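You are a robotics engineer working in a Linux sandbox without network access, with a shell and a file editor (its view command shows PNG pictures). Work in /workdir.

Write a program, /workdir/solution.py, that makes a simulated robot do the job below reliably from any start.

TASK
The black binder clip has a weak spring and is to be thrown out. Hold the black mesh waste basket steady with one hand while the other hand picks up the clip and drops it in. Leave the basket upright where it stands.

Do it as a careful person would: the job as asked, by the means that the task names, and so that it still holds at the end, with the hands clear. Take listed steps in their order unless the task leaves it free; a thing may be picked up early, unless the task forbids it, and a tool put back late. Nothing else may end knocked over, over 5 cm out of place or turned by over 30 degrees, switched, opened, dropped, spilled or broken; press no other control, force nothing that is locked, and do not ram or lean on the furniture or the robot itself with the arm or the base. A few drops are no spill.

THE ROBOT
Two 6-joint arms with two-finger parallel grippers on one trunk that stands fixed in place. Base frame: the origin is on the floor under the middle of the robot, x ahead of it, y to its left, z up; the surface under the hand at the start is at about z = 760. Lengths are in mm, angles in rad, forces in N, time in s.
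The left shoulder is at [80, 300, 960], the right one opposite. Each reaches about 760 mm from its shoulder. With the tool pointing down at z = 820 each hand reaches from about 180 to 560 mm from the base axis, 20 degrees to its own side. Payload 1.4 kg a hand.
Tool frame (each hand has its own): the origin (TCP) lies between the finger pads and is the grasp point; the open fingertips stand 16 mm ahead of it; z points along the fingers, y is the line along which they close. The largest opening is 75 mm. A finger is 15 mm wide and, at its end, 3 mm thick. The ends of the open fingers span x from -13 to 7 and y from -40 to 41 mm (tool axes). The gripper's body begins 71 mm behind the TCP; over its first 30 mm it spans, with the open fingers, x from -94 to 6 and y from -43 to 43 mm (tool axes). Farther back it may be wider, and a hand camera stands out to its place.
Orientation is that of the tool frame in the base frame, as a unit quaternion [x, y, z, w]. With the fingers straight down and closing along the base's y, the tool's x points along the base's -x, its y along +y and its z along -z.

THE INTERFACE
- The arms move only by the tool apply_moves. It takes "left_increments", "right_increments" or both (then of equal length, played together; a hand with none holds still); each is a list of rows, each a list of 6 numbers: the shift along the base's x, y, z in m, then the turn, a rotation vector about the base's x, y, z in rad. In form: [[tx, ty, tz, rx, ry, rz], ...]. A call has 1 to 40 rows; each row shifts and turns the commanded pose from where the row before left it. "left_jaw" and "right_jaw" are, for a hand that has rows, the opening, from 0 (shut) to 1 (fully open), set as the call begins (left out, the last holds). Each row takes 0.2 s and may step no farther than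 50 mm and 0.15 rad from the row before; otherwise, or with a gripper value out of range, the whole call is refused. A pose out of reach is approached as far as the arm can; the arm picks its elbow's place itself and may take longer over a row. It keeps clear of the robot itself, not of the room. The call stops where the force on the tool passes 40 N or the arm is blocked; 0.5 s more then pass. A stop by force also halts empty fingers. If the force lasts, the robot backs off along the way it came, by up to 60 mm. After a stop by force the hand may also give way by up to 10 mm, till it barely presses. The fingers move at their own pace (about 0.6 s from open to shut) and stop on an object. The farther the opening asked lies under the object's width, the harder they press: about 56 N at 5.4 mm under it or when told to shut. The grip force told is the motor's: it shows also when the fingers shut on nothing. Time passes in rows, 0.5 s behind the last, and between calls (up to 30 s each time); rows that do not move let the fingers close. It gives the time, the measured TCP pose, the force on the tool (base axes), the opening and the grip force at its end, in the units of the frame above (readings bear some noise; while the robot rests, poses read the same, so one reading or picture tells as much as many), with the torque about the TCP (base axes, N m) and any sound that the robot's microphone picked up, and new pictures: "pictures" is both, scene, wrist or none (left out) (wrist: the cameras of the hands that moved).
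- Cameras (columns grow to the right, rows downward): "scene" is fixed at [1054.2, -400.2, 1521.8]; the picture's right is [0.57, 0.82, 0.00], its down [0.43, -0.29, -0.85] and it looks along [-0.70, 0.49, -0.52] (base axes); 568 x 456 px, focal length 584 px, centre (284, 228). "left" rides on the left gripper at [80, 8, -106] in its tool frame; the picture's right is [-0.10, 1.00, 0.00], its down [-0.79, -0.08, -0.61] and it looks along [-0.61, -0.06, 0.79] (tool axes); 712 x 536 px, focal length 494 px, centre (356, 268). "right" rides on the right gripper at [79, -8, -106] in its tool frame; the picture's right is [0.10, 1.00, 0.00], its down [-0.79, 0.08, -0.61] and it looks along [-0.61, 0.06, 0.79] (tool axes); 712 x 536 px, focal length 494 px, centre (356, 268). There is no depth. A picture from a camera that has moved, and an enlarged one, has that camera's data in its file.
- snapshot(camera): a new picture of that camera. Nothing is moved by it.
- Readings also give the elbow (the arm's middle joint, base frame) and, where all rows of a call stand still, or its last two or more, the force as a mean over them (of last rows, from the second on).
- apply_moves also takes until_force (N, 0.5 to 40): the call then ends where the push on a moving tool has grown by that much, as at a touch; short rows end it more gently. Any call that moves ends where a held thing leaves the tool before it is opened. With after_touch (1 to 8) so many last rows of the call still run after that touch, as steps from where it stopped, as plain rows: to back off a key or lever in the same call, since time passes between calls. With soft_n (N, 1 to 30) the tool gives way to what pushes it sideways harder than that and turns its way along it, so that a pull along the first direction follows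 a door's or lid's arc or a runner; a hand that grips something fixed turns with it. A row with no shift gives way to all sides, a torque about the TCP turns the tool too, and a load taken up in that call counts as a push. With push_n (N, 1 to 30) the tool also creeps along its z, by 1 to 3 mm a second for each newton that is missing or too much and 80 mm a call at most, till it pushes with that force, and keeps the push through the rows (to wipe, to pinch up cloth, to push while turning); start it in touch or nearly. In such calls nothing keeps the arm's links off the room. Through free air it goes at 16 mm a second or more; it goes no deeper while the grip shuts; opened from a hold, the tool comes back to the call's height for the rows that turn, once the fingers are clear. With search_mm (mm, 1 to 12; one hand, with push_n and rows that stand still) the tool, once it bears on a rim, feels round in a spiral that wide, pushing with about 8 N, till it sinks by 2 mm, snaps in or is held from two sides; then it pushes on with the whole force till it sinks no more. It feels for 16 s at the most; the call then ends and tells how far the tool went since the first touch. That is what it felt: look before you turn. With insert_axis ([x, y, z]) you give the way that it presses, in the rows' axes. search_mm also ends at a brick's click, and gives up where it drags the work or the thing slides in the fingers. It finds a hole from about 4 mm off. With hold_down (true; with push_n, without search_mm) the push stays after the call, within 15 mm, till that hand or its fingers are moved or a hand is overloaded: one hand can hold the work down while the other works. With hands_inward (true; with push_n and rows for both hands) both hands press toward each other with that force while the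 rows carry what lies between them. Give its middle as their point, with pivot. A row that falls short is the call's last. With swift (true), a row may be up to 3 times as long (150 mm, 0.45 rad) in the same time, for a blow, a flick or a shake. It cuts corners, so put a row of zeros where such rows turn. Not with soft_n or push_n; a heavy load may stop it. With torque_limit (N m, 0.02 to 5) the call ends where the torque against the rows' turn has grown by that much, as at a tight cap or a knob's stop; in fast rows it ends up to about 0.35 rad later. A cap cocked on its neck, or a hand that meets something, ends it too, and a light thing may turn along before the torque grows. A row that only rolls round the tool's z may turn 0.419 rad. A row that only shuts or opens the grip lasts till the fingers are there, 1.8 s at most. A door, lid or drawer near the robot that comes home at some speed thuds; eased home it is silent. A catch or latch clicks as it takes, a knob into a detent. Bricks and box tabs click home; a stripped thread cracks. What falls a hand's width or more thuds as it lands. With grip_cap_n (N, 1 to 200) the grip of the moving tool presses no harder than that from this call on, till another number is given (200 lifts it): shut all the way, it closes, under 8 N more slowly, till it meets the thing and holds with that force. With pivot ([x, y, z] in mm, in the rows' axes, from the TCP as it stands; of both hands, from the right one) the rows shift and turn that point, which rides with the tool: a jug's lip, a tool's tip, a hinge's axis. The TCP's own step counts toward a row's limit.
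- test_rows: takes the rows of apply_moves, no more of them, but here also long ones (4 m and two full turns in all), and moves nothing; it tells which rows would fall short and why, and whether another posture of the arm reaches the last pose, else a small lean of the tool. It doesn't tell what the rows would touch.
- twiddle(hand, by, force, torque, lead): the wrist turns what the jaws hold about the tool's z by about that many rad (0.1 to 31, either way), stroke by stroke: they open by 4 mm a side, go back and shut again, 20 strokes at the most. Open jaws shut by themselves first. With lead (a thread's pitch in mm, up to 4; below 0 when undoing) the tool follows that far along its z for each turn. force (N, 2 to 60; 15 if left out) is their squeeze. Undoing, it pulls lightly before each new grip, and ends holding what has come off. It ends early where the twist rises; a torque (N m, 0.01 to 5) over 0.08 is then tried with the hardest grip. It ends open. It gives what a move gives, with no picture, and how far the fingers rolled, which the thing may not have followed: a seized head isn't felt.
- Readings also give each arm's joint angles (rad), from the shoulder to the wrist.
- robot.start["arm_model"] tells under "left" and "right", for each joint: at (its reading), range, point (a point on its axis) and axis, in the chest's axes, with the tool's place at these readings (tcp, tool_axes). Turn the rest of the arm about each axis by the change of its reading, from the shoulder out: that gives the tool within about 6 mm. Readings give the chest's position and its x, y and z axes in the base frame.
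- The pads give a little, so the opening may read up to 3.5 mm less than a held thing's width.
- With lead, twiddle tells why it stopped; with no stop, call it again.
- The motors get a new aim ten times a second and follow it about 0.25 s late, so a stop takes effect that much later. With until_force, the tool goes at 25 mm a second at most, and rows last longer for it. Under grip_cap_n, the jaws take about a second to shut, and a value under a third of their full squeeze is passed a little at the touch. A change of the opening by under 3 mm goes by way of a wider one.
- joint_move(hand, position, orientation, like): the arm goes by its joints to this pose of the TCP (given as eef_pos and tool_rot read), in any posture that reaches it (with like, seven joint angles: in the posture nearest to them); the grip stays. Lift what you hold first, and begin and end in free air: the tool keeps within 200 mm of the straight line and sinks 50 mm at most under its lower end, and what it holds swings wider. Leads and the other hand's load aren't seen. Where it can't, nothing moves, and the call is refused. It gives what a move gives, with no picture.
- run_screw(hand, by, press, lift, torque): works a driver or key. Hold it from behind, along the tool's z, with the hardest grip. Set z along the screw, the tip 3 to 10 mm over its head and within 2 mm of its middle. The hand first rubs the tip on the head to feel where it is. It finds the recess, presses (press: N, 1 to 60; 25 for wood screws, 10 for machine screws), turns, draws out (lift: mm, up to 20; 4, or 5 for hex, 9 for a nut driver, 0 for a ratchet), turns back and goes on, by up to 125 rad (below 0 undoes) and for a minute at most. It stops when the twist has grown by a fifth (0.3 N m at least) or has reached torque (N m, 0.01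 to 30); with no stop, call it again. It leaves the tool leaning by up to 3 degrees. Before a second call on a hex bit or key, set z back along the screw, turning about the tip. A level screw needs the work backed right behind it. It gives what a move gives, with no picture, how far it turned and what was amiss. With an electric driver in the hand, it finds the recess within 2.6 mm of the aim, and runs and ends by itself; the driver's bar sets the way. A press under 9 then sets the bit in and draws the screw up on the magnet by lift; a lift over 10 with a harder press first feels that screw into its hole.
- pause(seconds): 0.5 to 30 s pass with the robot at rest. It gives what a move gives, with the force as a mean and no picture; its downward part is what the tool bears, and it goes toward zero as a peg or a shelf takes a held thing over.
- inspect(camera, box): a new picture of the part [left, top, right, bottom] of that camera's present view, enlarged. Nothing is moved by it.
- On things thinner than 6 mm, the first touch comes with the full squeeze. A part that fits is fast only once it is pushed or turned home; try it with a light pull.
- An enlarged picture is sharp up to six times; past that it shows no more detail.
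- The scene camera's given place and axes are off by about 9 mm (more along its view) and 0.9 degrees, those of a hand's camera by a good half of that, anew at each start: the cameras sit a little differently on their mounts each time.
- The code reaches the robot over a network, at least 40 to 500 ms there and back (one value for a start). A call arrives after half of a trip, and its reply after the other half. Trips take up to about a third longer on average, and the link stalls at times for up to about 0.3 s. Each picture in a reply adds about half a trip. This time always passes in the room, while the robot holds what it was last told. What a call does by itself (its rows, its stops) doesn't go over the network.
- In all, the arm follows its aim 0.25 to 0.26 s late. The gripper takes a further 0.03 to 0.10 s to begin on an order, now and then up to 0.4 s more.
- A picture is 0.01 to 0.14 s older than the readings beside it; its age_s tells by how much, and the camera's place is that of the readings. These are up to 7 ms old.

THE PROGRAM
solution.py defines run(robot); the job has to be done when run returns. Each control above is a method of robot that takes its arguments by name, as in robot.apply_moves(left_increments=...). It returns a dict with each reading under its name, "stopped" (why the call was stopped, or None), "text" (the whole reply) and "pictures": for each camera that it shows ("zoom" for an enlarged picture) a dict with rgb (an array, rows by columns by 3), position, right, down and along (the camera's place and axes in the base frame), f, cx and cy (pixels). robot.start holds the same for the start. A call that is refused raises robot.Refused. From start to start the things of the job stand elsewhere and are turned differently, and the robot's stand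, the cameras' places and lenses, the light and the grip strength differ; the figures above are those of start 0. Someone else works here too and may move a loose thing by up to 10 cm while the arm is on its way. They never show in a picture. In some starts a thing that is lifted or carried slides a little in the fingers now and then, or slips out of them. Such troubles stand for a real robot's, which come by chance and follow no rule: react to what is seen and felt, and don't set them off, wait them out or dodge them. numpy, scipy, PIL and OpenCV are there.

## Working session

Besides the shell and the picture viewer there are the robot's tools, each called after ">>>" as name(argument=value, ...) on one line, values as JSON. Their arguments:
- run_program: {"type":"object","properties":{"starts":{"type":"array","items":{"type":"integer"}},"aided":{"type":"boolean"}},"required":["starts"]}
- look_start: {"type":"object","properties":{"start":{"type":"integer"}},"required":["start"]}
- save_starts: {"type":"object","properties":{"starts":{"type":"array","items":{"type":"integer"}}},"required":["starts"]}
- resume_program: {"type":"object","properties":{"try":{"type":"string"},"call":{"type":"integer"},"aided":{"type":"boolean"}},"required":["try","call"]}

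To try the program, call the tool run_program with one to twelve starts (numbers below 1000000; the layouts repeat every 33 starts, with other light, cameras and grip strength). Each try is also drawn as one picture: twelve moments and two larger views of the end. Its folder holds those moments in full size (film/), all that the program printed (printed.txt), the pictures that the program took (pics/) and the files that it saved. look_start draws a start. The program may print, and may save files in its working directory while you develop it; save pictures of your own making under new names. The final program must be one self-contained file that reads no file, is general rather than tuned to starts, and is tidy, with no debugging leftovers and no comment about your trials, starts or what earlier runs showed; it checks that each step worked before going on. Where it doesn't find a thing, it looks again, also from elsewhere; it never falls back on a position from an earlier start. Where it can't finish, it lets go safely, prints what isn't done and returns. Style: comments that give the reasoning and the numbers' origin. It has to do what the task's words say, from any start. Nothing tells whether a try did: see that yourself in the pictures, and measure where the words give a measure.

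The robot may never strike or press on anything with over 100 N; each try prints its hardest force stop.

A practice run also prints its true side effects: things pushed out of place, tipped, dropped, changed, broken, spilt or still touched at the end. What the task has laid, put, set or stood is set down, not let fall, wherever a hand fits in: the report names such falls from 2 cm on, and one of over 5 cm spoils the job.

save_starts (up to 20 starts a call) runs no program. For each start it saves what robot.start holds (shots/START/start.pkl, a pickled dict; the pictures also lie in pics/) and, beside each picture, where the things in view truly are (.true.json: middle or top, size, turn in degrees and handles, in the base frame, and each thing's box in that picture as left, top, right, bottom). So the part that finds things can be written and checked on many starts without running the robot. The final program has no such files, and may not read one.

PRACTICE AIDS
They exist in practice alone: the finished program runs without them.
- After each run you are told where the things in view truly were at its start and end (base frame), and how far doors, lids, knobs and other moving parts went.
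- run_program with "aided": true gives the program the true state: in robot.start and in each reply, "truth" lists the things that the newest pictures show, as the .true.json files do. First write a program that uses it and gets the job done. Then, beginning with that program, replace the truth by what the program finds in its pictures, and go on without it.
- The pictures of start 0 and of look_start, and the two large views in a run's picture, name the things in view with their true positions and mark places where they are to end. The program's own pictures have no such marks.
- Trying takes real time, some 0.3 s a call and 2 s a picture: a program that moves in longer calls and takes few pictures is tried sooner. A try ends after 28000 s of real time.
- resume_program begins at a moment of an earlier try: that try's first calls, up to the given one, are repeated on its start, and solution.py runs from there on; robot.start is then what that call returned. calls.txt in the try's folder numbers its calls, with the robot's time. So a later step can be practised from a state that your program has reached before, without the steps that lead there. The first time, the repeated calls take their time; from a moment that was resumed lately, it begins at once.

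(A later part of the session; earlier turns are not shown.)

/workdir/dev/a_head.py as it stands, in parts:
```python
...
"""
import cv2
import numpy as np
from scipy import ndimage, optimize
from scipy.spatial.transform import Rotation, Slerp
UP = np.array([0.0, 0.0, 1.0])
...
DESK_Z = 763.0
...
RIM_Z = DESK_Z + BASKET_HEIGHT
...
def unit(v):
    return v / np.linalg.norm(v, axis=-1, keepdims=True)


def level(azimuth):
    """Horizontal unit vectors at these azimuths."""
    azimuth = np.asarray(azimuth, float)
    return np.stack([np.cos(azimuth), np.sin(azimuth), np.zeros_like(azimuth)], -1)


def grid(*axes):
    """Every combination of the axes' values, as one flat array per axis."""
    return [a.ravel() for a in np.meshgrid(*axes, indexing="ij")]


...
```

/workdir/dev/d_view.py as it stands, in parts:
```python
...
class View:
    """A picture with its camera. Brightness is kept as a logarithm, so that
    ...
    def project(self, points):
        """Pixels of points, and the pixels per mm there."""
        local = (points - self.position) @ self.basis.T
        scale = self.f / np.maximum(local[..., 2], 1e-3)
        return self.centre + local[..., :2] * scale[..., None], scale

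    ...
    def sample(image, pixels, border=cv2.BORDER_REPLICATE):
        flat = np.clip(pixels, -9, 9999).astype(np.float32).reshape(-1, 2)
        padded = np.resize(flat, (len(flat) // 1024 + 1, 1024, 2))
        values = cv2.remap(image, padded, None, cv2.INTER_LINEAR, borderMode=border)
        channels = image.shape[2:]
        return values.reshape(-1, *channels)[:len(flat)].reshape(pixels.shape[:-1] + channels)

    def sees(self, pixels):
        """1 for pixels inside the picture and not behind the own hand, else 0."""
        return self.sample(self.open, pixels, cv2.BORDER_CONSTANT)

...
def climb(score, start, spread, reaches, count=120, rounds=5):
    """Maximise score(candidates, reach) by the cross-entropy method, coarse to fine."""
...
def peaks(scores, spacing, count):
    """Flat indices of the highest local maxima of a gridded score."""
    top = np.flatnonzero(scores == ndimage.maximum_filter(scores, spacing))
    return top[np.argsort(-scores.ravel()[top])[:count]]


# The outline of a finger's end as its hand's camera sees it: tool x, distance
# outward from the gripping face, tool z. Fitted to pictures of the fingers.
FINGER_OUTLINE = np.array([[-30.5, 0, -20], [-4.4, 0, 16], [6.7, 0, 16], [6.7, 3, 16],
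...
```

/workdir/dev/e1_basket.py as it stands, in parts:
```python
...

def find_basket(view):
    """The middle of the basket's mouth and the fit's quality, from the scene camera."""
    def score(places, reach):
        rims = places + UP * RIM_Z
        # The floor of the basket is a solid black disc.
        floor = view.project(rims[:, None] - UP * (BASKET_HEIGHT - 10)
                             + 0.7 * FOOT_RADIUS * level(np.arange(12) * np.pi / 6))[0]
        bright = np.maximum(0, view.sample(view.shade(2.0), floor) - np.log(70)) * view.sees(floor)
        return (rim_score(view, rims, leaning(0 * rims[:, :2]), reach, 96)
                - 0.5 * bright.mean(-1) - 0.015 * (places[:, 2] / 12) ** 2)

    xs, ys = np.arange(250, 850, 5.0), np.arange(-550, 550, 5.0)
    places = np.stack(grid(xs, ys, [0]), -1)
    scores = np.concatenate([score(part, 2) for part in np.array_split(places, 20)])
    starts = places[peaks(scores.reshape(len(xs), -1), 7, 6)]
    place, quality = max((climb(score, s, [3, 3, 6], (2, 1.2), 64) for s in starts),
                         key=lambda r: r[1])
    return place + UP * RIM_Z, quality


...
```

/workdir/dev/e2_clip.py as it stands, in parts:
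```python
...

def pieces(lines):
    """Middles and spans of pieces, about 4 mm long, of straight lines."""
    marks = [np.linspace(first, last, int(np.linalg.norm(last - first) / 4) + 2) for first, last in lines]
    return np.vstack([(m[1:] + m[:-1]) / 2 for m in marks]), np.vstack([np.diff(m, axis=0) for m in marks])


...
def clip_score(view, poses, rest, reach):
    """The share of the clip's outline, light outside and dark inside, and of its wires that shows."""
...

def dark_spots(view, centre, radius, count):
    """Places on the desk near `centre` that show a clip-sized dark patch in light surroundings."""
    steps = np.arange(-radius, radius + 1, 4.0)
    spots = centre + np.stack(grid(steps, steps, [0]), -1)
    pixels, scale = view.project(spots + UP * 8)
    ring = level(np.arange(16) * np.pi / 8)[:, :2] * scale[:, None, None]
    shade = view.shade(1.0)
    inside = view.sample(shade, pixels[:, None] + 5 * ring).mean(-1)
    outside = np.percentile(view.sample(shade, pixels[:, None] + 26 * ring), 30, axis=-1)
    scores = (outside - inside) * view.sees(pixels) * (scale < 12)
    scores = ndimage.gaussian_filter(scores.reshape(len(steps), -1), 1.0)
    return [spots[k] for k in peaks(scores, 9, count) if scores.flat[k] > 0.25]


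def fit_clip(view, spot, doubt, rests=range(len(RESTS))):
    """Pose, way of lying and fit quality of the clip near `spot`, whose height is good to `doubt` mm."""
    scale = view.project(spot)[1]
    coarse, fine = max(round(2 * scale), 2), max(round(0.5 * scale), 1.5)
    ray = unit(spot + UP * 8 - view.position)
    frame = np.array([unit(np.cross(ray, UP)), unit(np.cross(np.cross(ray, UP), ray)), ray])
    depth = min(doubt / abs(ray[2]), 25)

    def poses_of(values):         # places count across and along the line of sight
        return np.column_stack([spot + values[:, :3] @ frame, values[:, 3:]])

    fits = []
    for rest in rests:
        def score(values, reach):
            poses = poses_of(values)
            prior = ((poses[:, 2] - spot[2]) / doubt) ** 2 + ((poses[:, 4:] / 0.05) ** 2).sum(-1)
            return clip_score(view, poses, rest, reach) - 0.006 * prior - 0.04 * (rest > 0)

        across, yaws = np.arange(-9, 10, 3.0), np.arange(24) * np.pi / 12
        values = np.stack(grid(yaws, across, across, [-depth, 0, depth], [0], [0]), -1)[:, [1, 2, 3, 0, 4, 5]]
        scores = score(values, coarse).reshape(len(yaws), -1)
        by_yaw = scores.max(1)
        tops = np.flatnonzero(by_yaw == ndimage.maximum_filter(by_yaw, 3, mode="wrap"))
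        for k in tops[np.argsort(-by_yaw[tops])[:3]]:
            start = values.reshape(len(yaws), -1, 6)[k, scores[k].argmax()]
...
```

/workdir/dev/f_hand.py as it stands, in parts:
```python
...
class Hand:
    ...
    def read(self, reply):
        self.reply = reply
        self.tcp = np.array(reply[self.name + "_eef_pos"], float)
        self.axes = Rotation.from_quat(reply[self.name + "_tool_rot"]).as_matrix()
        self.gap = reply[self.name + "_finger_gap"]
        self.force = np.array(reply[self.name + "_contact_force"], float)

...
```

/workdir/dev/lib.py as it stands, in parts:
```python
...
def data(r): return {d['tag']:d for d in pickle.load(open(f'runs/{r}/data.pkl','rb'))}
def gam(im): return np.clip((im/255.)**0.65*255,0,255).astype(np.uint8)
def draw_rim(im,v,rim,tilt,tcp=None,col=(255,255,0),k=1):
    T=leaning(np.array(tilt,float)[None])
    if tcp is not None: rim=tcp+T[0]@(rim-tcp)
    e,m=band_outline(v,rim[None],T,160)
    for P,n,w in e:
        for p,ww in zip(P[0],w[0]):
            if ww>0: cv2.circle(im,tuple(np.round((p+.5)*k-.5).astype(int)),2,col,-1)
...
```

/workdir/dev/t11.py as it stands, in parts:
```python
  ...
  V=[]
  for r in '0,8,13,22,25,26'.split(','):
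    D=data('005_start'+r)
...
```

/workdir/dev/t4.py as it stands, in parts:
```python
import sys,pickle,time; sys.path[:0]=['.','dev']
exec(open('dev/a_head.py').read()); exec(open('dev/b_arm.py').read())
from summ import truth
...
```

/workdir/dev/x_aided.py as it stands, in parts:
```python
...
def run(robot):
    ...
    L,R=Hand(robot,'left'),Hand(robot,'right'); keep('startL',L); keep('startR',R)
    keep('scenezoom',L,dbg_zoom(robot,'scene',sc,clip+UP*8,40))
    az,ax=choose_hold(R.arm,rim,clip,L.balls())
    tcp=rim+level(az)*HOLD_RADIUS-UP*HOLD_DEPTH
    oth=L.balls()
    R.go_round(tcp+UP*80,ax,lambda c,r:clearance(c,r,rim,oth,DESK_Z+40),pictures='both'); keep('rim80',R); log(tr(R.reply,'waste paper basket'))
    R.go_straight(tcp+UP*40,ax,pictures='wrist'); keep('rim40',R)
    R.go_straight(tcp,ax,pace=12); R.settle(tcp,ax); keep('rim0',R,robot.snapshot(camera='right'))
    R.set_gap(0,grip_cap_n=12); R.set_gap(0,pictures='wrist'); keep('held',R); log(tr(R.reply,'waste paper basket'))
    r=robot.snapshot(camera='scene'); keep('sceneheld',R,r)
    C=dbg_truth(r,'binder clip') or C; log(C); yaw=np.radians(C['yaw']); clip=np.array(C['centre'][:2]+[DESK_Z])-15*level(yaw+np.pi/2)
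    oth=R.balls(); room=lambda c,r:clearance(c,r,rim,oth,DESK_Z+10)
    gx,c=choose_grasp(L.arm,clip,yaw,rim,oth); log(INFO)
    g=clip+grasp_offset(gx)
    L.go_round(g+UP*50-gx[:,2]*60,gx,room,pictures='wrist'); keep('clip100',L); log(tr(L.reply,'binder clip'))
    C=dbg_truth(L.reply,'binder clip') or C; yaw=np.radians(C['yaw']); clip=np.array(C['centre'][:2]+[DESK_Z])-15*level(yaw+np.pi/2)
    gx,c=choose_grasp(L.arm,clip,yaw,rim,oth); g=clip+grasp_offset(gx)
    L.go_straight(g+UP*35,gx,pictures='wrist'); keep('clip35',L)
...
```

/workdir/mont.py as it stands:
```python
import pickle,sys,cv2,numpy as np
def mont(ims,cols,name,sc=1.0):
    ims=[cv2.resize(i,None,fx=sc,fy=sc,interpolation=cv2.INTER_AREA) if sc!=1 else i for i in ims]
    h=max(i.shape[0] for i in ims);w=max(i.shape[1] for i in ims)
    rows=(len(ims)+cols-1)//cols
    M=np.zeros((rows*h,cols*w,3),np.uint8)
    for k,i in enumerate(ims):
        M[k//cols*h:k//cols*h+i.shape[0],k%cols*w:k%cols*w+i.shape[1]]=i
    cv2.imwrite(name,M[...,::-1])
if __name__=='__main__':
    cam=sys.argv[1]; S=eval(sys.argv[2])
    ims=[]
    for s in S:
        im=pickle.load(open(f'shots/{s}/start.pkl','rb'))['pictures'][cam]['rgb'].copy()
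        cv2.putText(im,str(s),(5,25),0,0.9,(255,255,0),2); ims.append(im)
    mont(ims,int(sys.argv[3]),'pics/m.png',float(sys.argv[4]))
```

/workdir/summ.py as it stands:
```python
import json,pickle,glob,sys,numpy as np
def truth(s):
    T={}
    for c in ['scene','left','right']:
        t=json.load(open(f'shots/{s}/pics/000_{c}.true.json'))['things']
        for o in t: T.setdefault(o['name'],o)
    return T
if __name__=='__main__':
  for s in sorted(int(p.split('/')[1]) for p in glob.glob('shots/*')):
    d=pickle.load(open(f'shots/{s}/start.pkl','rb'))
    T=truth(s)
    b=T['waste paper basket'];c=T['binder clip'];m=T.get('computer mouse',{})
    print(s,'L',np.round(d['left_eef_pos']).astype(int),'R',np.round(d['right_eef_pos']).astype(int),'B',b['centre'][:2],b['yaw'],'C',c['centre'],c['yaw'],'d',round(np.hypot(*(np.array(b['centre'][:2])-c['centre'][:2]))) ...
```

View /workdir/pics/m.png

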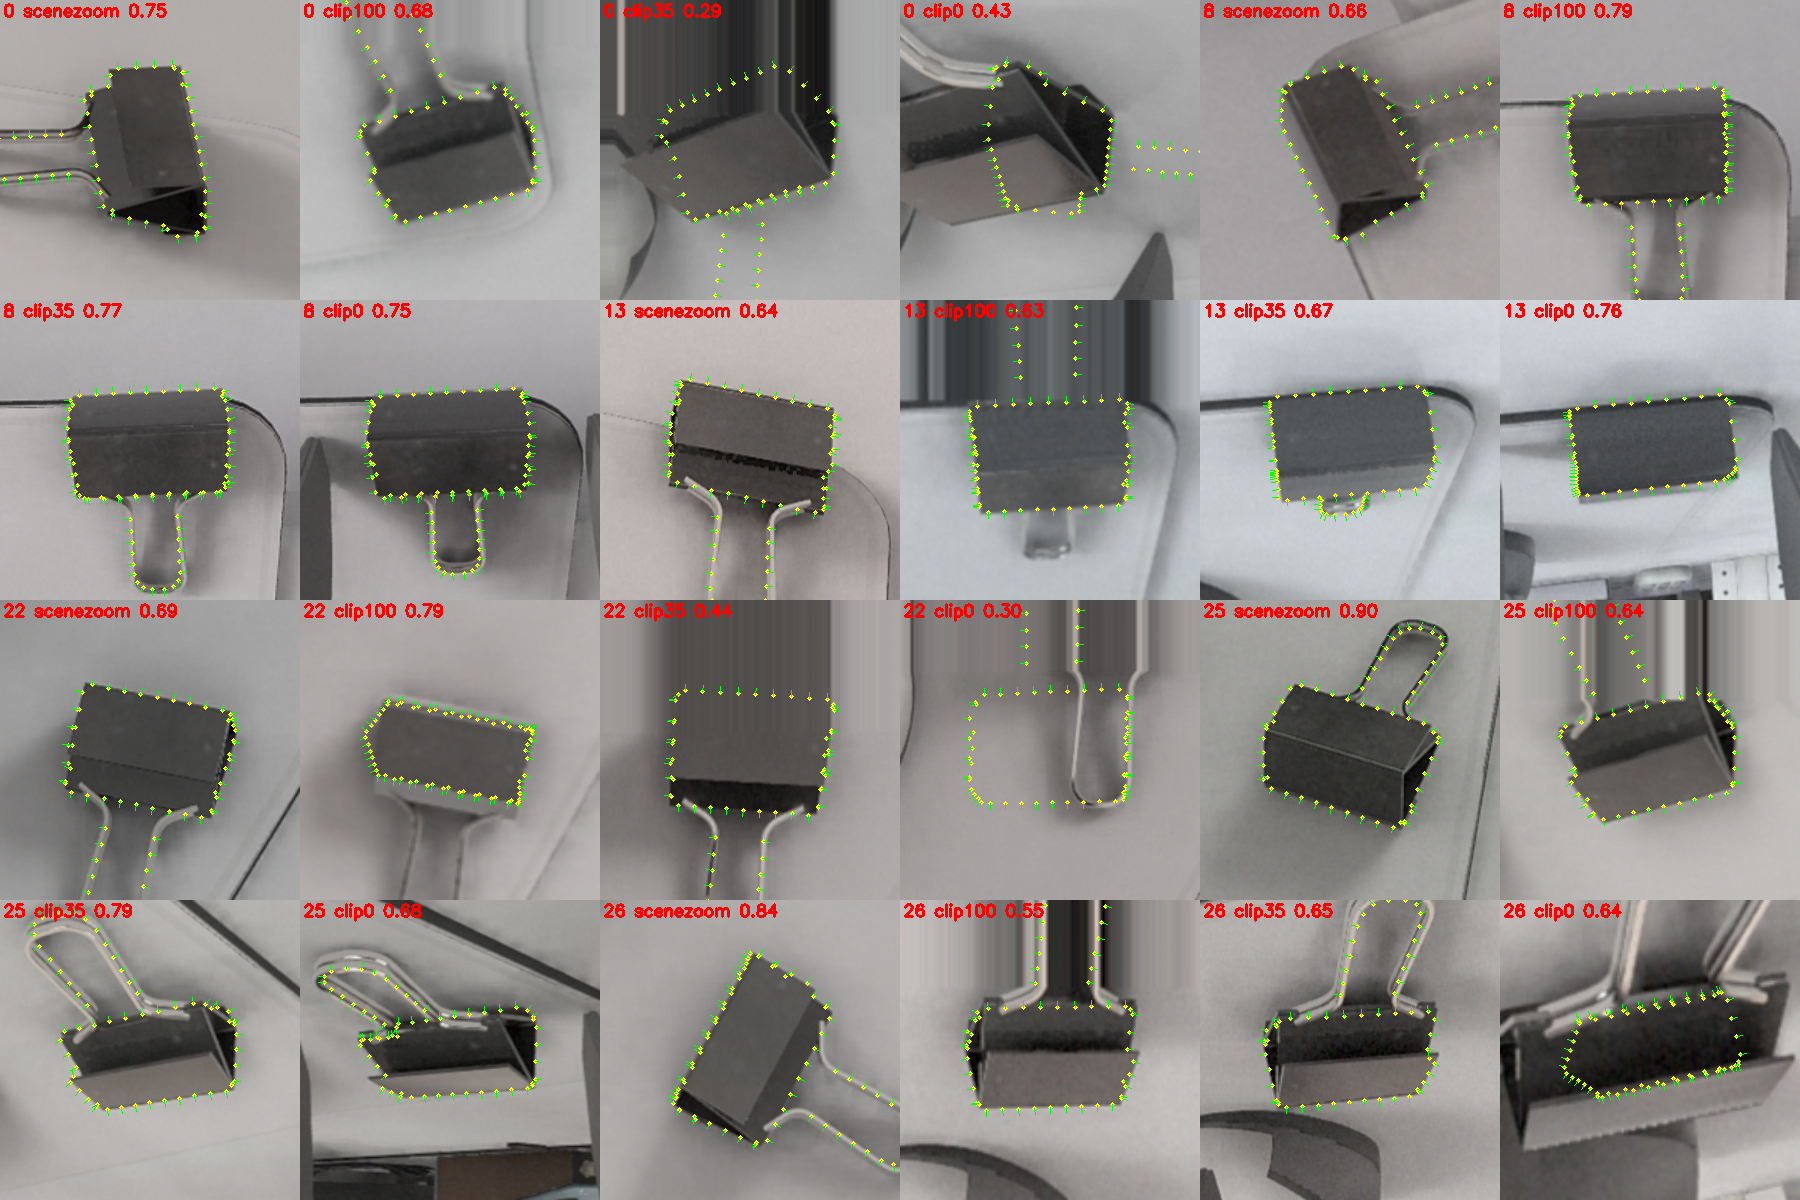

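```bash
cd /workdir && cut -c1-210 runs/005_start25/log.txt | sed 's/grip_cap_n/cap/; s/pictures/pic/' | tail -42
```

```text
  t=5.2 right n=19 d=[278.4 -21.2 238.7] {'pic': 'both'} -> [ 584.5 -323.5 1124.1] lag [ 0.6  2.4 -1.1] gap 75.0 grip 0.1 F [ 2.9 -0.8  2.6]  
([607.0, -197.0, 908.0], -135.0, 0)
  t=7.0 right n=6 d=[  0.6   2.4 -41.1] {'pic': 'wrist'} -> [ 586.1 -321.4 1077.1] lag [-0.4  2.7  4.8] gap 75.0 grip 0.0 F [6.4 0.  3.5]  
  t=8.9 right n=6 d=[ -1.    0.3 -34.1] {} -> [ 586.  -320.5 1043.2] lag [-1.2  2.1  4.6] gap 75.0 grip 0.1 F [5.  0.8 2.2]  
  t=14.6 right n=3 d=[0. 0. 0.] {'cap': 12, 'right_jaw': 0.0} -> [ 586.9 -315.5 1043.4] lag [-2.1 -2.9  4.4] gap 6.5 grip 28.1 F [3.9 0.3 0.3]  
  t=15.8 right n=3 d=[0. 0. 0.] {'pic': 'wrist', 'right_jaw': 0.0} -> [ 586.9 -315.5 1043.4] lag [-2.1 -2.9  4.4] gap 6.5 grip 28.2 F [3.  0.1 0.4]  
([608.0, -196.0, 909.0], -134.0, 0)
{'name': 'binder clip', 'centre': [631.0, 25.0, 771.0], 'size': [32.0, 53.0, 17.0], 'yaw': 118.0, 'tilt': 0, 'foot_top_z': [763.0, 780.0]}
{'skew': np.float64(-0.3490658503988659), 'tilt': np.float64(0.7330382858376184), 'cant': np.float64(-0.10471975511965978), 'room': np.float64(39.06615296572764), 'height': np.float64(16.96691426360735), 'q': a
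  t=20.3 left n=16 d=[ 199.5 -266.3  -14.7] {'pic': 'wrist'} -> [595.5  32.3 875.6] lag [ 0.9 -1.4 -5.1] gap 75.0 grip 0.0 F [-5.7  4.4 -0.2]  
([631.0, 25.0, 771.0], 118.0, 0)
  t=22.5 left n=7 d=[ 41.3  -0.4 -64.5] {'pic': 'wrist'} -> [636.9  28.6 812.3] lag [ 0.9  1.9 -6.3] gap 75.0 grip 0.0 F [-7.8  4.   0.7]  
  t=24.2 left n=5 d=[ -0.1   3.3 -21.2] {'left_jaw': 0.8} -> [638.   31.4 794.4] lag [-0.3  2.3 -9.6] gap 60.0 grip 0.3 F [-1.9 -0.2  1.6]  
  t=25.4 left n=3 d=[-1.2  0.5 -3.3] {} -> [637.6  32.1 789.9] lag [-1.1  2.1 -8.3] gap 60.0 grip 0.0 F [ 0.8 -0.9  0.7]  
want [636.8  31.9 776.1]
  t=26.6 left n=3 d=[ 0.  0. -4.] {} -> [637.   31.7 787.1] lag [-0.5  2.5 -9.5] gap 60.0 grip 0.1 F [-2.5  1.1  1.9]  
  t=27.8 left n=3 d=[ 0.  0. -4.] {} -> [636.7  32.1 782.2] lag [-0.2  2.1 -8.6] gap 60.0 grip 0.0 F [-0.3 -1.3  1.6]  
  t=28.9 left n=3 d=[ 0.  0. -4.] {} -> [637.4  31.8 781.6] lag [ -0.9   2.4 -12. ] gap 60.0 grip 0.1 F [ 0.6 -0.3  2.4]  
  t=30.1 left n=3 d=[ 0.  0. -4.] {} -> [637.3  31.8 781.3] lag [ -0.8   2.4 -15.7] gap 60.0 grip 0.3 F [-0.8 -0.3  2.9]  
  t=31.4 left n=3 d=[ 0.  0. -4.] {} -> [637.1  31.8 781. ] lag [ -0.6   2.4 -19.4] gap 60.0 grip 0.7 F [-0.2 -0.5  4.5]  
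  t=32.6 left n=3 d=[ 0.  0. -4.] {} -> [637.1  31.8 780.7] lag [ -0.6   2.4 -23.1] gap 60.0 grip 0.0 F [-2.2 -0.1  6.1]  
  t=33.7 left n=3 d=[ 0.  0. -4.] {} -> [637.3  31.9 780.5] lag [ -0.8   2.3 -26.9] gap 60.0 grip 0.2 F [-4.   1.   7.2]  
  t=35.4 left n=3 d=[0. 0. 0.] {'cap': 200, 'pic': 'wrist', 'left_jaw': 0.0} -> [643.3  30.6 781. ] lag [ -6.8   3.6 -27.4] gap 32.1 grip 51.6 F [-4.9  1.8  5.5]  
  t=38.1 left n=10 d=[ 0.  0. 80.] {'pic': 'wrist'} -> [632.9  37.1 819.1] lag [ 3.6 -2.9 14.5] gap 31.9 grip 51.5 F [-8.4  5.1 -1.6]  
([620.0, 32.0, 809.0], 102.0, 3)
  t=44.1 left n=24 d=[ -79.5 -181.2  279.4] {'pic': 'both'} -> [ 556.7 -142.9 1114.4] lag [ 0.3 -4.1 -1.4] gap 31.9 grip 51.6 F [-7.   6.6 -3.7]  
want [ 557. -147. 1113.]
  t=45.5 left n=3 d=[0. 0. 0.] {'pic': 'both', 'left_jaw': 0.8} -> [ 556.8 -142.9 1115. ] lag [ 0.2 -4.1 -2. ] gap 59.8 grip 0.2 F [-4.1  4.7 -1.3]  ['heard: thud, thud']
([555.0, -154.0, 776.0], 51.0, 0)
  t=47.9 left n=8 d=[-38.6  44.7  70.6] {} -> [ 520.2 -106.  1178.2] lag [-1.8  3.7  5.4] gap 59.8 grip 0.1 F [ 8.6 -8.2  4.8]  
  t=49.3 right n=3 d=[0. 0. 0.] {'right_jaw': 0.8} -> [ 586.9 -316.9 1043.9] lag [-2.1 -1.5  3.9] gap 60.1 grip 0.0 F [2.3 0.8 0.8]  
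  t=51.9 right n=10 d=[ 0.  0. 80.] {} -> [ 584.6 -317.4 1130.8] lag [ 0.2 -1.  -3. ] gap 60.1 grip 0.0 F [-6.7 -0.6 -4.8]  
```

```bash
cd /workdir && python3 summ.py | cut -c1-200; ls runs/005_start25; python3 - <<'E'
from summ import truth
for k,v in truth(25).items(): print(k,v)
E
```

```text
0 L [399 300 885] R [ 399 -298  884] B [573.0, -105.0] -135.0 C [630.0, 152.0, 771.0] 142.0 d 263 M None None None
1 L [398 303 885] R [ 377 -409  884] B [486.0, -193.0] -135.0 C [564.0, 83.0, 771.0] -135.0 d 287 M None None None
2 L [397 299 885] R [ 306 -300  885] B [472.0, -133.0] -135.0 C [545.0, 125.0, 771.0] 140.0 d 268 M [580.0, 6.0, 784.0] [77.0, 132.0, 43.0] -122.0
3 L [394 300 881] R [ 397 -300  885] B [530.0, 119.0] -90.0 C [397.0, 346.0, 771.0] -5.0 d 263 M [507.0, 293.0, 784.0] [77.0, 132.0, 43.0] -77.0
4 L [397 301 885] R [ 378 -407  885] B [445.0, -163.0] -135.0 C [561.0, 88.0, 771.0] -136.0 d 277 M None None None
5 L [398 302 885] R [ 398 -302  884] B [581.0, -27.0] -135.0 C [622.0, 205.0, 771.0] -50.0 d 236 M None None None
6 L [397 299 885] R [ 398 -300  885] B [581.0, -98.0] -135.0 C [659.0, 178.0, 771.0] -135.0 d 287 M [689.0, 42.0, 784.0] [77.0, 132.0, 43.0] -122.0
7 L [ 305  300 1033] R [ 238 -461 1034] B [433.0, -245.0] -135.0 C [498.0, 8.0, 771.0] 160.0 d 261 M None None None
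8 L [398 298 886] R [ 397 -301  884] B [628.0, -110.0] -90.0 C [488.0, 140.0, 771.0] -90.0 d 287 M None None None
9 L [ 306  300 1033] R [ 237 -463 1035] B [416.0, -262.0] -135.0 C [451.0, -38.0, 771.0] -68.0 d 227 M None None None
10 L [398 303 886] R [ 376 -408  886] B [437.0, -171.0] -135.0 C [471.0, 54.0, 771.0] -31.0 d 228 M [544.0, -32.0, 784.0] [77.0, 132.0, 43.0] -122.0
11 L [398 300 886] R [ 378 -410  885] B [516.0, -177.0] -135.0 C [568.0, 76.0, 771.0] -49.0 d 258 M None None None
12 L [398 300 887] R [ 398 -297  886] B [511.0, -100.0] -135.0 C [588.0, 175.0, 771.0] -135.0 d 286 M [618.0, 39.0, 784.0] [77.0, 132.0, 43.0] -122.0
13 L [396 300 886] R [ 303 -302  874] B [574.0, -235.0] -135.0 C [652.0, 41.0, 771.0] -135.0 d 287 M None None None
14 L [397 303 886] R [ 397 -303  884] B [568.0, -40.0] -135.0 C [618.0, 202.0, 771.0] -142.0 d 247 M None None None
15 L [398 300 886] R [ 397 -298  884] B [541.0, -67.0] -135.0 C [595.0, 178.0, 771.0] 111.0 d 251 M None None None
16 L [395 303 887] R [ 397 -303  884] B [447.0, -37.0] -135.0 C [522.0, 226.0, 771.0] -45.0 d 273 M [554.0, 102.0, 784.0] [77.0, 132.0, 43.0] -122.0
17 L [398 302 885] R [ 290 -375  884] B [513.0, -244.0] -135.0 C [590.0, 32.0, 771.0] -135.0 d 287 M None None None
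18 L [397 300 886] R [ 380 -407  885] B [499.0, -180.0] -135.0 C [528.0, 43.0, 771.0] 114.0 d 225 M [606.0, -41.0, 784.0] [77.0, 132.0, 43.0] -122.0
19 L [ 306  300 1033] R [ 237 -463 1035] B [441.0, -238.0] -135.0 C [519.0, 38.0, 771.0] -135.0 d 287 M None None None
20 L [397 300 886] R [ 379 -410  886] B [465.0, -214.0] -135.0 C [501.0, 8.0, 771.0] -47.0 d 225 M None None None
21 L [397 302 884] R [ 306 -300  881] B [474.0, -134.0] -135.0 C [552.0, 141.0, 771.0] -135.0 d 286 M [581.0, 5.0, 784.0] [77.0, 132.0, 43.0] -122.0
22 L [ 306  300 1033] R [ 236 -463 1034] B [462.0, -288.0] -135.0 C [515.0, -37.0, 771.0] -29.0 d 257 M None None None
23 L [397 300 886] R [ 380 -411  885] B [420.0, -151.0] -135.0 C [498.0, 124.0, 771.0] -135.0 d 286 M None None None
24 L [397 302 886] R [ 397 -298  884] B [617.0, -62.0] -135.0 C [695.0, 214.0, 771.0] -135.0 d 287 M [725.0, 78.0, 784.0] [77.0, 132.0, 43.0] -122.0
25 L [397 297 885] R [ 307 -300  884] B [607.0, -197.0] -135.0 C [631.0, 25.0, 771.0] 118.0 d 223 M None None None
26 L [398 303 886] R [ 397 -303  884] B [648.0, -31.0] -135.0 C [704.0, 220.0, 771.0] 26.0 d 257 M None None None
27 L [398 303 886] R [ 398 -298  885] B [512.0, -96.0] -135.0 C [590.0, 173.0, 771.0] 161.0 d 280 M None None None
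28 L [396 299 886] R [ 293 -378  884] B [501.0, -232.0] -135.0 C [531.0, 8.0, 771.0] 130.0 d 242 M None None None
29 L [397 300 885] R [ 380 -410  885] B [508.0, -171.0] -135.0 C [585.0, 105.0, 771.0] -135.0 d 287 M None None None
30 L [ 303  300 1033] R [ 238 -463 1035] B [426.0, -252.0] -135.0 C [494.0, 4.0, 771.0] 124.0 d 265 M None None None
31 L [398 299 886] R [ 378 -408  885] B [485.0, -146.0] -135.0 C [563.0, 130.0, 771.0] -135.0 d 287 M None None None
32 L [398 303 886] R [ 307 -300  885] B [477.0, -138.0] -135.0 C [555.0, 138.0, 771.0] -135.0 d 287 M None None None
calls.txt
data.pkl
film
film.png
log.txt
pics
printed.txt
solution.py
waste paper basket {'name': 'waste paper basket', 'centre': [607.0, -197.0, 908.0], 'size': [260.0, 260.0, 290.0], 'yaw': -135.0, 'tilt': 0, 'foot_top_z': [763.0, 1053.0], 'box': [110, 197, 246, 377]}
binder clip {'name': 'binder clip', 'centre': [631.0, 25.0, 771.0], 'size': [32.0, 53.0, 17.0], 'yaw': 118.0, 'tilt': 0, 'foot_top_z': [763.0, 780.0], 'box': [233, 395, 253, 419]}
track nine pan knob {'name': 'track nine pan knob', 'centre': [669.0, 382.0, 678.0], 'handles': [[669.0, 382.0, 681.0]], 'moves': 'turns', 'axis': [0.0, 0.0, -1.0], 'pivot': [669.0, 382.0, 681.0], 'now': 135.0, 'shut_open': [0.0, 270.0]}
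top c piano key {'name': 'top c piano key', 'centre': [604.0, 459.0, 645.0], 'handles': [[570.0, 494.0, 652.0]], 'moves': 'turns', 'axis': [-0.72, -0.69, 0.0], 'pivot': [696.0, 362.0, 646.0], 'now': -0.0, 'shut_open': [0.0, 3.0]}
track six pan knob {'name': 'track six pan knob', 'centre': [692.0, 358.0, 678.0], 'handles': [[692.0, 358.0, 681.0]], 'moves': 'turns', 'axis': [0.0, 0.0, -1.0], 'pivot': [692.0, 358.0, 681.0], 'now': 135.0, 'shut_open': [0.0, 270.0]}
high b piano key {'name': 'high b piano key', 'centre': [612.0, 480.0, 645.0], 'handles': [[586.0, 510.0, 652.0]], 'moves': 'turns', 'axis': [-0.72, -0.69, 0.0], 'pivot': [713.0, 378.0, 646.0], 'now': -0.0, 'shut_open': [0.0, 3.0]}
high a sharp piano key {'name': 'high a sharp piano key', 'centre': [646.0, 460.0, 652.0], 'handles': [[627.0, 480.0, 664.0]], 'moves': 'turns', 'axis': [-0.72, -0.69, 0.0], 'pivot': [719.0, 384.0, 646.0], 'now': -0.0, 'shut_open': [0.0, 3.0]}
track three pan knob {'name': 'track three pan knob', 'centre': [714.0, 334.0, 678.0], 'handles': [[714.0, 334.0, 681.0]], 'moves': 'turns', 'axis': [0.0, 0.0, -1.0], 'pivot': [714.0, 334.0, 681.0], 'now': 135.0, 'shut_open': [0.0, 270.0]}
track five pan knob {'name': 'track five pan knob', 'centre': [714.0, 379.0, 678.0], 'handles': [[714.0, 379.0, 681.0]], 'moves': 'turns', 'axis': [0.0, 0.0, -1.0], 'pivot': [714.0, 379.0, 681.0], 'now': 135.0, 'shut_open': [0.0, 270.0]}
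high a piano key {'name': 'high a piano key', 'centre': [630.0, 497.0, 645.0], 'handles': [[603.0, 526.0, 652.0]], 'moves': 'turns', 'axis': [-0.72, -0.69, 0.0], 'pivot': [730.0, 394.0, 646.0], 'now': -0.0, 'shut_open': [0.0, 3.0]}
high g sharp piano key {'name': 'high g sharp piano key', 'centre': [665.0, 478.0, 652.0], 'handles': [[646.0, 498.0, 664.0]], 'moves': 'turns', 'axis': [-0.72, -0.69, 0.0], 'pivot': [738.0, 402.0, 646.0], 'now': -0.0, 'shut_open': [0.0, 3.0]}
track two pan knob {'name': 'track two pan knob', 'centre': [737.0, 355.0, 678.0], 'handles': [[737.0, 355.0, 681.0]], 'moves': 'turns', 'axis': [0.0, 0.0, -1.0], 'pivot': [737.0, 355.0, 681.0], 'now': 135.0, 'shut_open': [0.0, 270.0]}
mouse mat {'name': 'mouse mat', 'centre': [653.0, -129.0, 761.0], 'size': [390.0, 300.0, 3.0], 'yaw': -137.0, 'tilt': 0, 'foot_top_z': [760.0, 763.0], 'box': [91, 303, 273, 454]}
high g piano key {'name': 'high g piano key', 'centre': [648.0, 514.0, 645.0], 'handles': [[620.0, 542.0, 652.0]], 'moves': 'turns', 'axis': [-0.72, -0.69, 0.0], 'pivot': [746.0, 410.0, 646.0], 'now': -0.0, 'shut_open': [0.0, 3.0]}
high f sharp piano key {'name': 'high f sharp piano key', 'centre': [684.0, 497.0, 652.0], 'handles': [[665.0, 516.0, 664.0]], 'moves': 'turns', 'axis': [-0.72, -0.69, 0.0], 'pivot': [757.0, 420.0, 646.0], 'now': -0.0, 'shut_open': [0.0, 3.0]}
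track one pan knob {'name': 'track one pan knob', 'centre': [759.0, 377.0, 678.0], 'handles': [[759.0, 377.0, 681.0]], 'moves': 'turns', 'axis': [0.0, 0.0, -1.0], 'pivot': [759.0, 377.0, 681.0], 'now': 135.0, 'shut_open': [0.0, 270.0]}
```

```bash
cd /workdir && python3 - <<'E'
s=open('dev/e2_clip.py').read()
i=s.index('def dark_spots')
s=s[:i]+'''def dark_spots(view, centre, radius, count):
    """Places on the desk near `centre` that show a clip-sized dark patch in light surroundings."""
    steps = np.arange(-radius, radius + 1, 4.0)
    offsets = np.stack(grid(steps, steps, [0]), -1)
    spots = np.append(centre[:2], DESK_Z) + offsets
    pixels, scale = view.project(spots + UP * 8)
    ring = level(np.arange(16) * np.pi / 8)[:, :2] * scale[:, None, None]
    shade = view.shade(1.0)
    inside = view.sample(shade, pixels[:, None] + 5 * ring).mean(-1)
    outside = np.percentile(view.sample(shade, pixels[:, None] + 26 * ring), 30, axis=-1)
    scores = (outside - inside) * view.sees(pixels) * (scale < 12)
    scores *= np.linalg.norm(offsets, axis=1) < radius
    scores = ndimage.gaussian_filter(scores.reshape(len(steps), -1), 1.0)
    return [spots[k] for k in peaks(scores, 9, count) if scores.flat[k] > 0.25]


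def fit_clip(view, spot, doubt, yaws, rest):
    """The best fit within about `doubt` mm of `spot`, near one of these yaws."""
    scale = view.project(spot)[1]
    reaches = [max(round(mm * scale), 1.5) for mm in (2, 1, 0.5)]
    ray = unit(spot + UP * 8 - view.position)
    frame = np.array([unit(np.cross(ray, UP)), unit(np.cross(np.cross(ray, UP), ray)), ray])

    def score(values, reach):           # places count across and along the line of sight
        poses = np.column_stack([spot + values[:, :3] @ frame, values[:, 3:]])
        turned = np.abs(values[:, 3:4] - yaws).min(-1)
        prior = (((values[:, :3] / doubt) ** 2).sum(-1) + ((poses[:, 2] - DESK_Z) / 10) ** 2
                 + (turned / 0.12) ** 2 + ((values[:, 4:] / 0.05) ** 2).sum(-1))
        return clip_score(view, poses, rest, reach) - 0.006 * prior

    across = np.arange(-doubt * (1 if len(yaws) > 1 else 2.5), doubt * (1 if len(yaws) > 1 else 2.5) + 1, 3.0)
    depths = [0] if len(yaws) > 1 else [-doubt, 0, doubt]
    values = np.stack(grid(across, across, depths, yaws, [0], [0]), -1)
    scores = score(values, reaches[0]).reshape(len(across), len(across), len(depths), -1)
    best, quality = max((climb(score, start, [2, 2, 0.7 * doubt, 0.1, 0.03, 0.03], reaches, 64, 6)
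                         for start in values[peaks(scores, 3, 3)]), key=lambda r: r[1])
    return Clip(spot + best[:3] @ frame, best[3], rest, quality, best[4:])
'''
s=s.replace("def pieces(lines)",'''# A sighting: the point on the desk under the body, its yaw, its rest and the fit's quality.
Clip = namedtuple("Clip", "spot yaw rest quality lean")
ANY_YAW = np.arange(24) * np.pi / 12


def pieces(lines)''')
open('dev/e2_clip.py','w').write(s)
s=open('dev/a_head.py').read()
s=s.replace("import cv2\n","from collections import namedtuple\n\nimport cv2\n").replace("ndimage, optimize","ndimage")
open('dev/a_head.py','w').write(s)
s=open('dev/e1_basket.py').read()
s=s.replace('''def find_basket(view):
    """The middle of the basket's mouth and the fit's quality, from the scene camera."""''','''def find_basket(view, centre, radius):
    """The middle of the basket's mouth near `centre` and the fit's quality, from the scene camera."""''')
s=s.replace('''    xs, ys = np.arange(250, 850, 5.0), np.arange(-550, 550, 5.0)
    places = np.stack(grid(xs, ys, [0]), -1)
    scores = np.concatenate([score(part, 2) for part in np.array_split(places, 20)])
    starts = places[peaks(scores.reshape(len(xs), -1), 7, 6)]''','''    steps = np.arange(-radius, radius + 1, 5.0)
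    places = np.stack(grid(centre[0] + steps, centre[1] + steps, [0]), -1)
    scores = np.array([score(row, 2) for row in np.split(places, len(steps))])
    starts = places[peaks(scores, 7, 6)]''')
open('dev/e1_basket.py','w').write(s)
E
cat > dev/t7.py <<'E'
exec(open('dev/lib.py').read())
for s in range(int(sys.argv[1]),33,2):
    d=start(s); T=truth(s); v=View(d['pictures']['scene']); t0=time.time()
    rim,q=find_basket(v,[500,0],400); t1=time.time()
    C=T['binder clip']; c=np.array(C['centre'][:2]+[DESK_Z])-14*level(np.radians(C['yaw']+90))
    sp=dark_spots(v,rim,400,14)
    F=[fit_clip(v,x,6,ANY_YAW,0) for x in sp]
    print(s,'rim',rim-(T['waste paper basket']['centre'][:2]+[RIM_Z]),f'q {q:.2f} {t1-t0:.0f}s |',' '.join(f"{'*' if np.linalg.norm(f.spot-c)<40 else ''}{f.quality*100:.0f}" for f in F),f"{time.time()-t1:.0f}s",flush=True)
E
export OMP_NUM_THREADS=1 OPENBLAS_NUM_THREADS=1; python3 dev/t7.py 0 > /tmp/a & python3 dev/t7.py 1 > /tmp/b; wait; sort -n /tmp/a /tmp/b
```

```text
0 rim [-8.4  0.9 -5.4] q 0.65 2s | *80 53 54 53 51 47 57 57 48 44 46 59 32 46 3s
1 rim [-4.  -9.2  7.5] q 0.50 2s | *79 51 58 61 49 42 45 56 57 47 54 58 41 48 3s
2 rim [-12.8   1.8  12.1] q 0.62 2s | *80 51 56 39 47 56 50 59 56 42 35 48 48 3s
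3 rim [ 1.5 18.4 -2.9] q 0.16 2s | *80 63 54 58 58 51 61 61 62 58 52 53 62 41 3s
4 rim [ -5.6  -4.8 -19.2] q 0.54 2s | *81 53 52 52 53 39 51 47 48 55 64 53 57 48 3s
5 rim [-7.  -7.4 -9.6] q 0.62 2s | *78 45 48 50 43 51 52 46 51 45 54 39 49 44 3s
6 rim [ 14.1 -13.4  -9.4] q 0.54 2s | 44 57 *76 64 49 39 54 55 50 46 52 49 39 45 3s
7 rim [19.2  3.7 -6.2] q 0.53 2s | 48 *76 57 37 53 60 56 30 43 52 43 36 46 49 3s
8 rim [-19.   11.4  -4.2] q 0.62 2s | *78 51 48 55 44 45 61 52 40 44 29 37 50 49 3s
9 rim [ 8.7 -6.3 -5.9] q 0.54 2s | *80 39 57 47 41 41 52 43 39 20 2s
10 rim [ 6.3 -2.3 -1.9] q 0.47 2s | 59 *72 49 38 54 50 48 50 49 49 52 51 34 43 3s
11 rim [ -9.6 -28.1   9.6] q 0.59 2s | *81 56 50 56 52 41 52 61 51 51 43 41 57 32 3s
12 rim [-3.4 -4.5 -6.1] q 0.56 2s | *79 58 55 48 52 41 48 48 32 59 53 48 43 58 3s
13 rim [ 7.3 12.2  2.2] q 0.52 2s | *77 49 50 50 51 53 38 63 31 59 46 59 49 36 3s
14 rim [  0.4 -15.   -2.2] q 0.64 2s | *82 46 49 39 54 59 48 55 43 58 60 38 49 55 3s
15 rim [-7.9  3.4  9.5] q 0.63 2s | *77 60 67 58 58 54 48 65 54 57 55 50 51 50 3s
16 rim [-6.1  5.7  1.7] q 0.51 2s | *81 50 54 48 40 52 46 42 54 57 50 35 43 63 3s
17 rim [ -9.4   7.  -16. ] q 0.61 2s | *82 57 55 50 44 43 50 56 59 45 24 43 43 49 3s
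18 rim [-1.2  6.4 -2.8] q 0.60 2s | *80 56 45 55 49 48 53 60 47 46 51 46 49 53 3s
19 rim [-1.6 -9.7 -3.5] q 0.63 2s | 69 *82 55 50 56 62 55 47 54 51 51 57 58 57 3s
20 rim [ 6.9  5.9 11. ] q 0.62 2s | *81 47 46 44 56 49 52 43 49 44 56 39 44 46 3s
21 rim [-11.9  -2.5 -11.6] q 0.49 2s | 53 55 46 50 58 *76 51 43 38 51 50 54 49 49 3s
22 rim [-18.9   3.9   0.8] q 0.64 2s | 64 *79 48 54 51 58 51 60 50 54 49 56 56 43 3s
23 rim [ 4.9 -1.5  2.5] q 0.37 2s | 54 55 *68 46 56 59 48 50 52 46 49 49 51 52 3s
24 rim [12.5 -3.4  0.7] q 0.52 2s | 68 *81 48 57 41 58 59 56 60 56 60 49 56 24 3s
25 rim [  9.6  16.7 -13. ] q 0.48 2s | *82 62 64 47 47 49 65 52 46 59 48 48 56 44 3s
26 rim [-15.    4.8 -18. ] q 0.53 2s | 66 60 *79 27 48 55 56 46 53 63 54 43 59 61 3s
27 rim [ 4.8 15.8  9.9] q 0.53 2s | 56 52 52 52 57 62 46 46 *76 56 49 51 53 51 3s
28 rim [  2.7 -11.3   1.7] q 0.51 2s | *82 54 53 54 61 53 43 55 53 54 50 45 65 54 2s
29 rim [-6.6  6.4  3.5] q 0.59 2s | *77 53 55 54 39 46 58 43 40 50 47 46 46 55 2s
30 rim [ 3.5 -1.2  9.3] q 0.54 2s | *79 55 41 58 52 45 52 55 50 33 49 2s
31 rim [-11.7  10.7   0.7] q 0.55 2s | *82 51 54 53 57 50 62 46 52 53 56 41 55 62 3s
32 rim [ 0.7  5.4 -5.6] q 0.60 2s | *74 59 40 40 36 59 63 68 36 64 33 45 34 40 2s
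```

```bash
cd /workdir && cat > dev/t16.py <<'E'
exec(open('dev/lib.py').read())
ims=[]
for s in (3,23):
    v=View(start(s)['pictures']['scene']); rim,q=find_basket(v,[500,0],400); im=gam(v.picture['rgb']); draw_rim(im,v,rim,[0,0]); cv2.putText(im,f'{s} {q:.2f}',(5,25),0,.8,(255,0,0),2); ims.append(im)
for r in '0,8,13,22,25,26'.split(','):
    D=data('005_start'+r); r0,q0=find_basket(View(D['startR']['pics']['scene']),[500,0],400)
    for t in ['rim80','sceneheld']:
        v=View(D[t]['pics']['scene']); rim,q=find_basket(v,r0,130); print(r,t,rim-r0,f'{q0:.2f} {q:.2f}')
    im=gam(v.picture['rgb']); draw_rim(im,v,rim,[0,0]); cv2.putText(im,f'{r} {q:.2f}',(5,25),0,.8,(255,0,0),2); ims.append(im)
mont(ims,4,'pics/m.png',0.8)
E
python3 dev/t16.py
```

```text
0 rim80 [-0. -0. -0.] 0.65 0.60
0 sceneheld [ 2.1 -3.9  2. ] 0.65 0.50
8 rim80 [-0.2  1.  -1.3] 0.62 0.50
8 sceneheld [ 2.2  5.5 -5.7] 0.62 0.49
13 rim80 [-0.2 -0.3  0.1] 0.52 0.54
13 sceneheld [-5.5  6.5 -4.8] 0.52 0.50
22 rim80 [ 0.1 -0.2 -0.2] 0.64 0.65
22 sceneheld [-0.1 -0.9 -1.7] 0.64 0.58
25 rim80 [1.3 3.5 2. ] 0.48 0.48
25 sceneheld [-1.7 -2.9 -1.6] 0.48 0.48
26 rim80 [-0.3 -1.  -1.1] 0.53 0.53
26 sceneheld [-0.4 -0.6 -0.4] 0.53 0.51
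```

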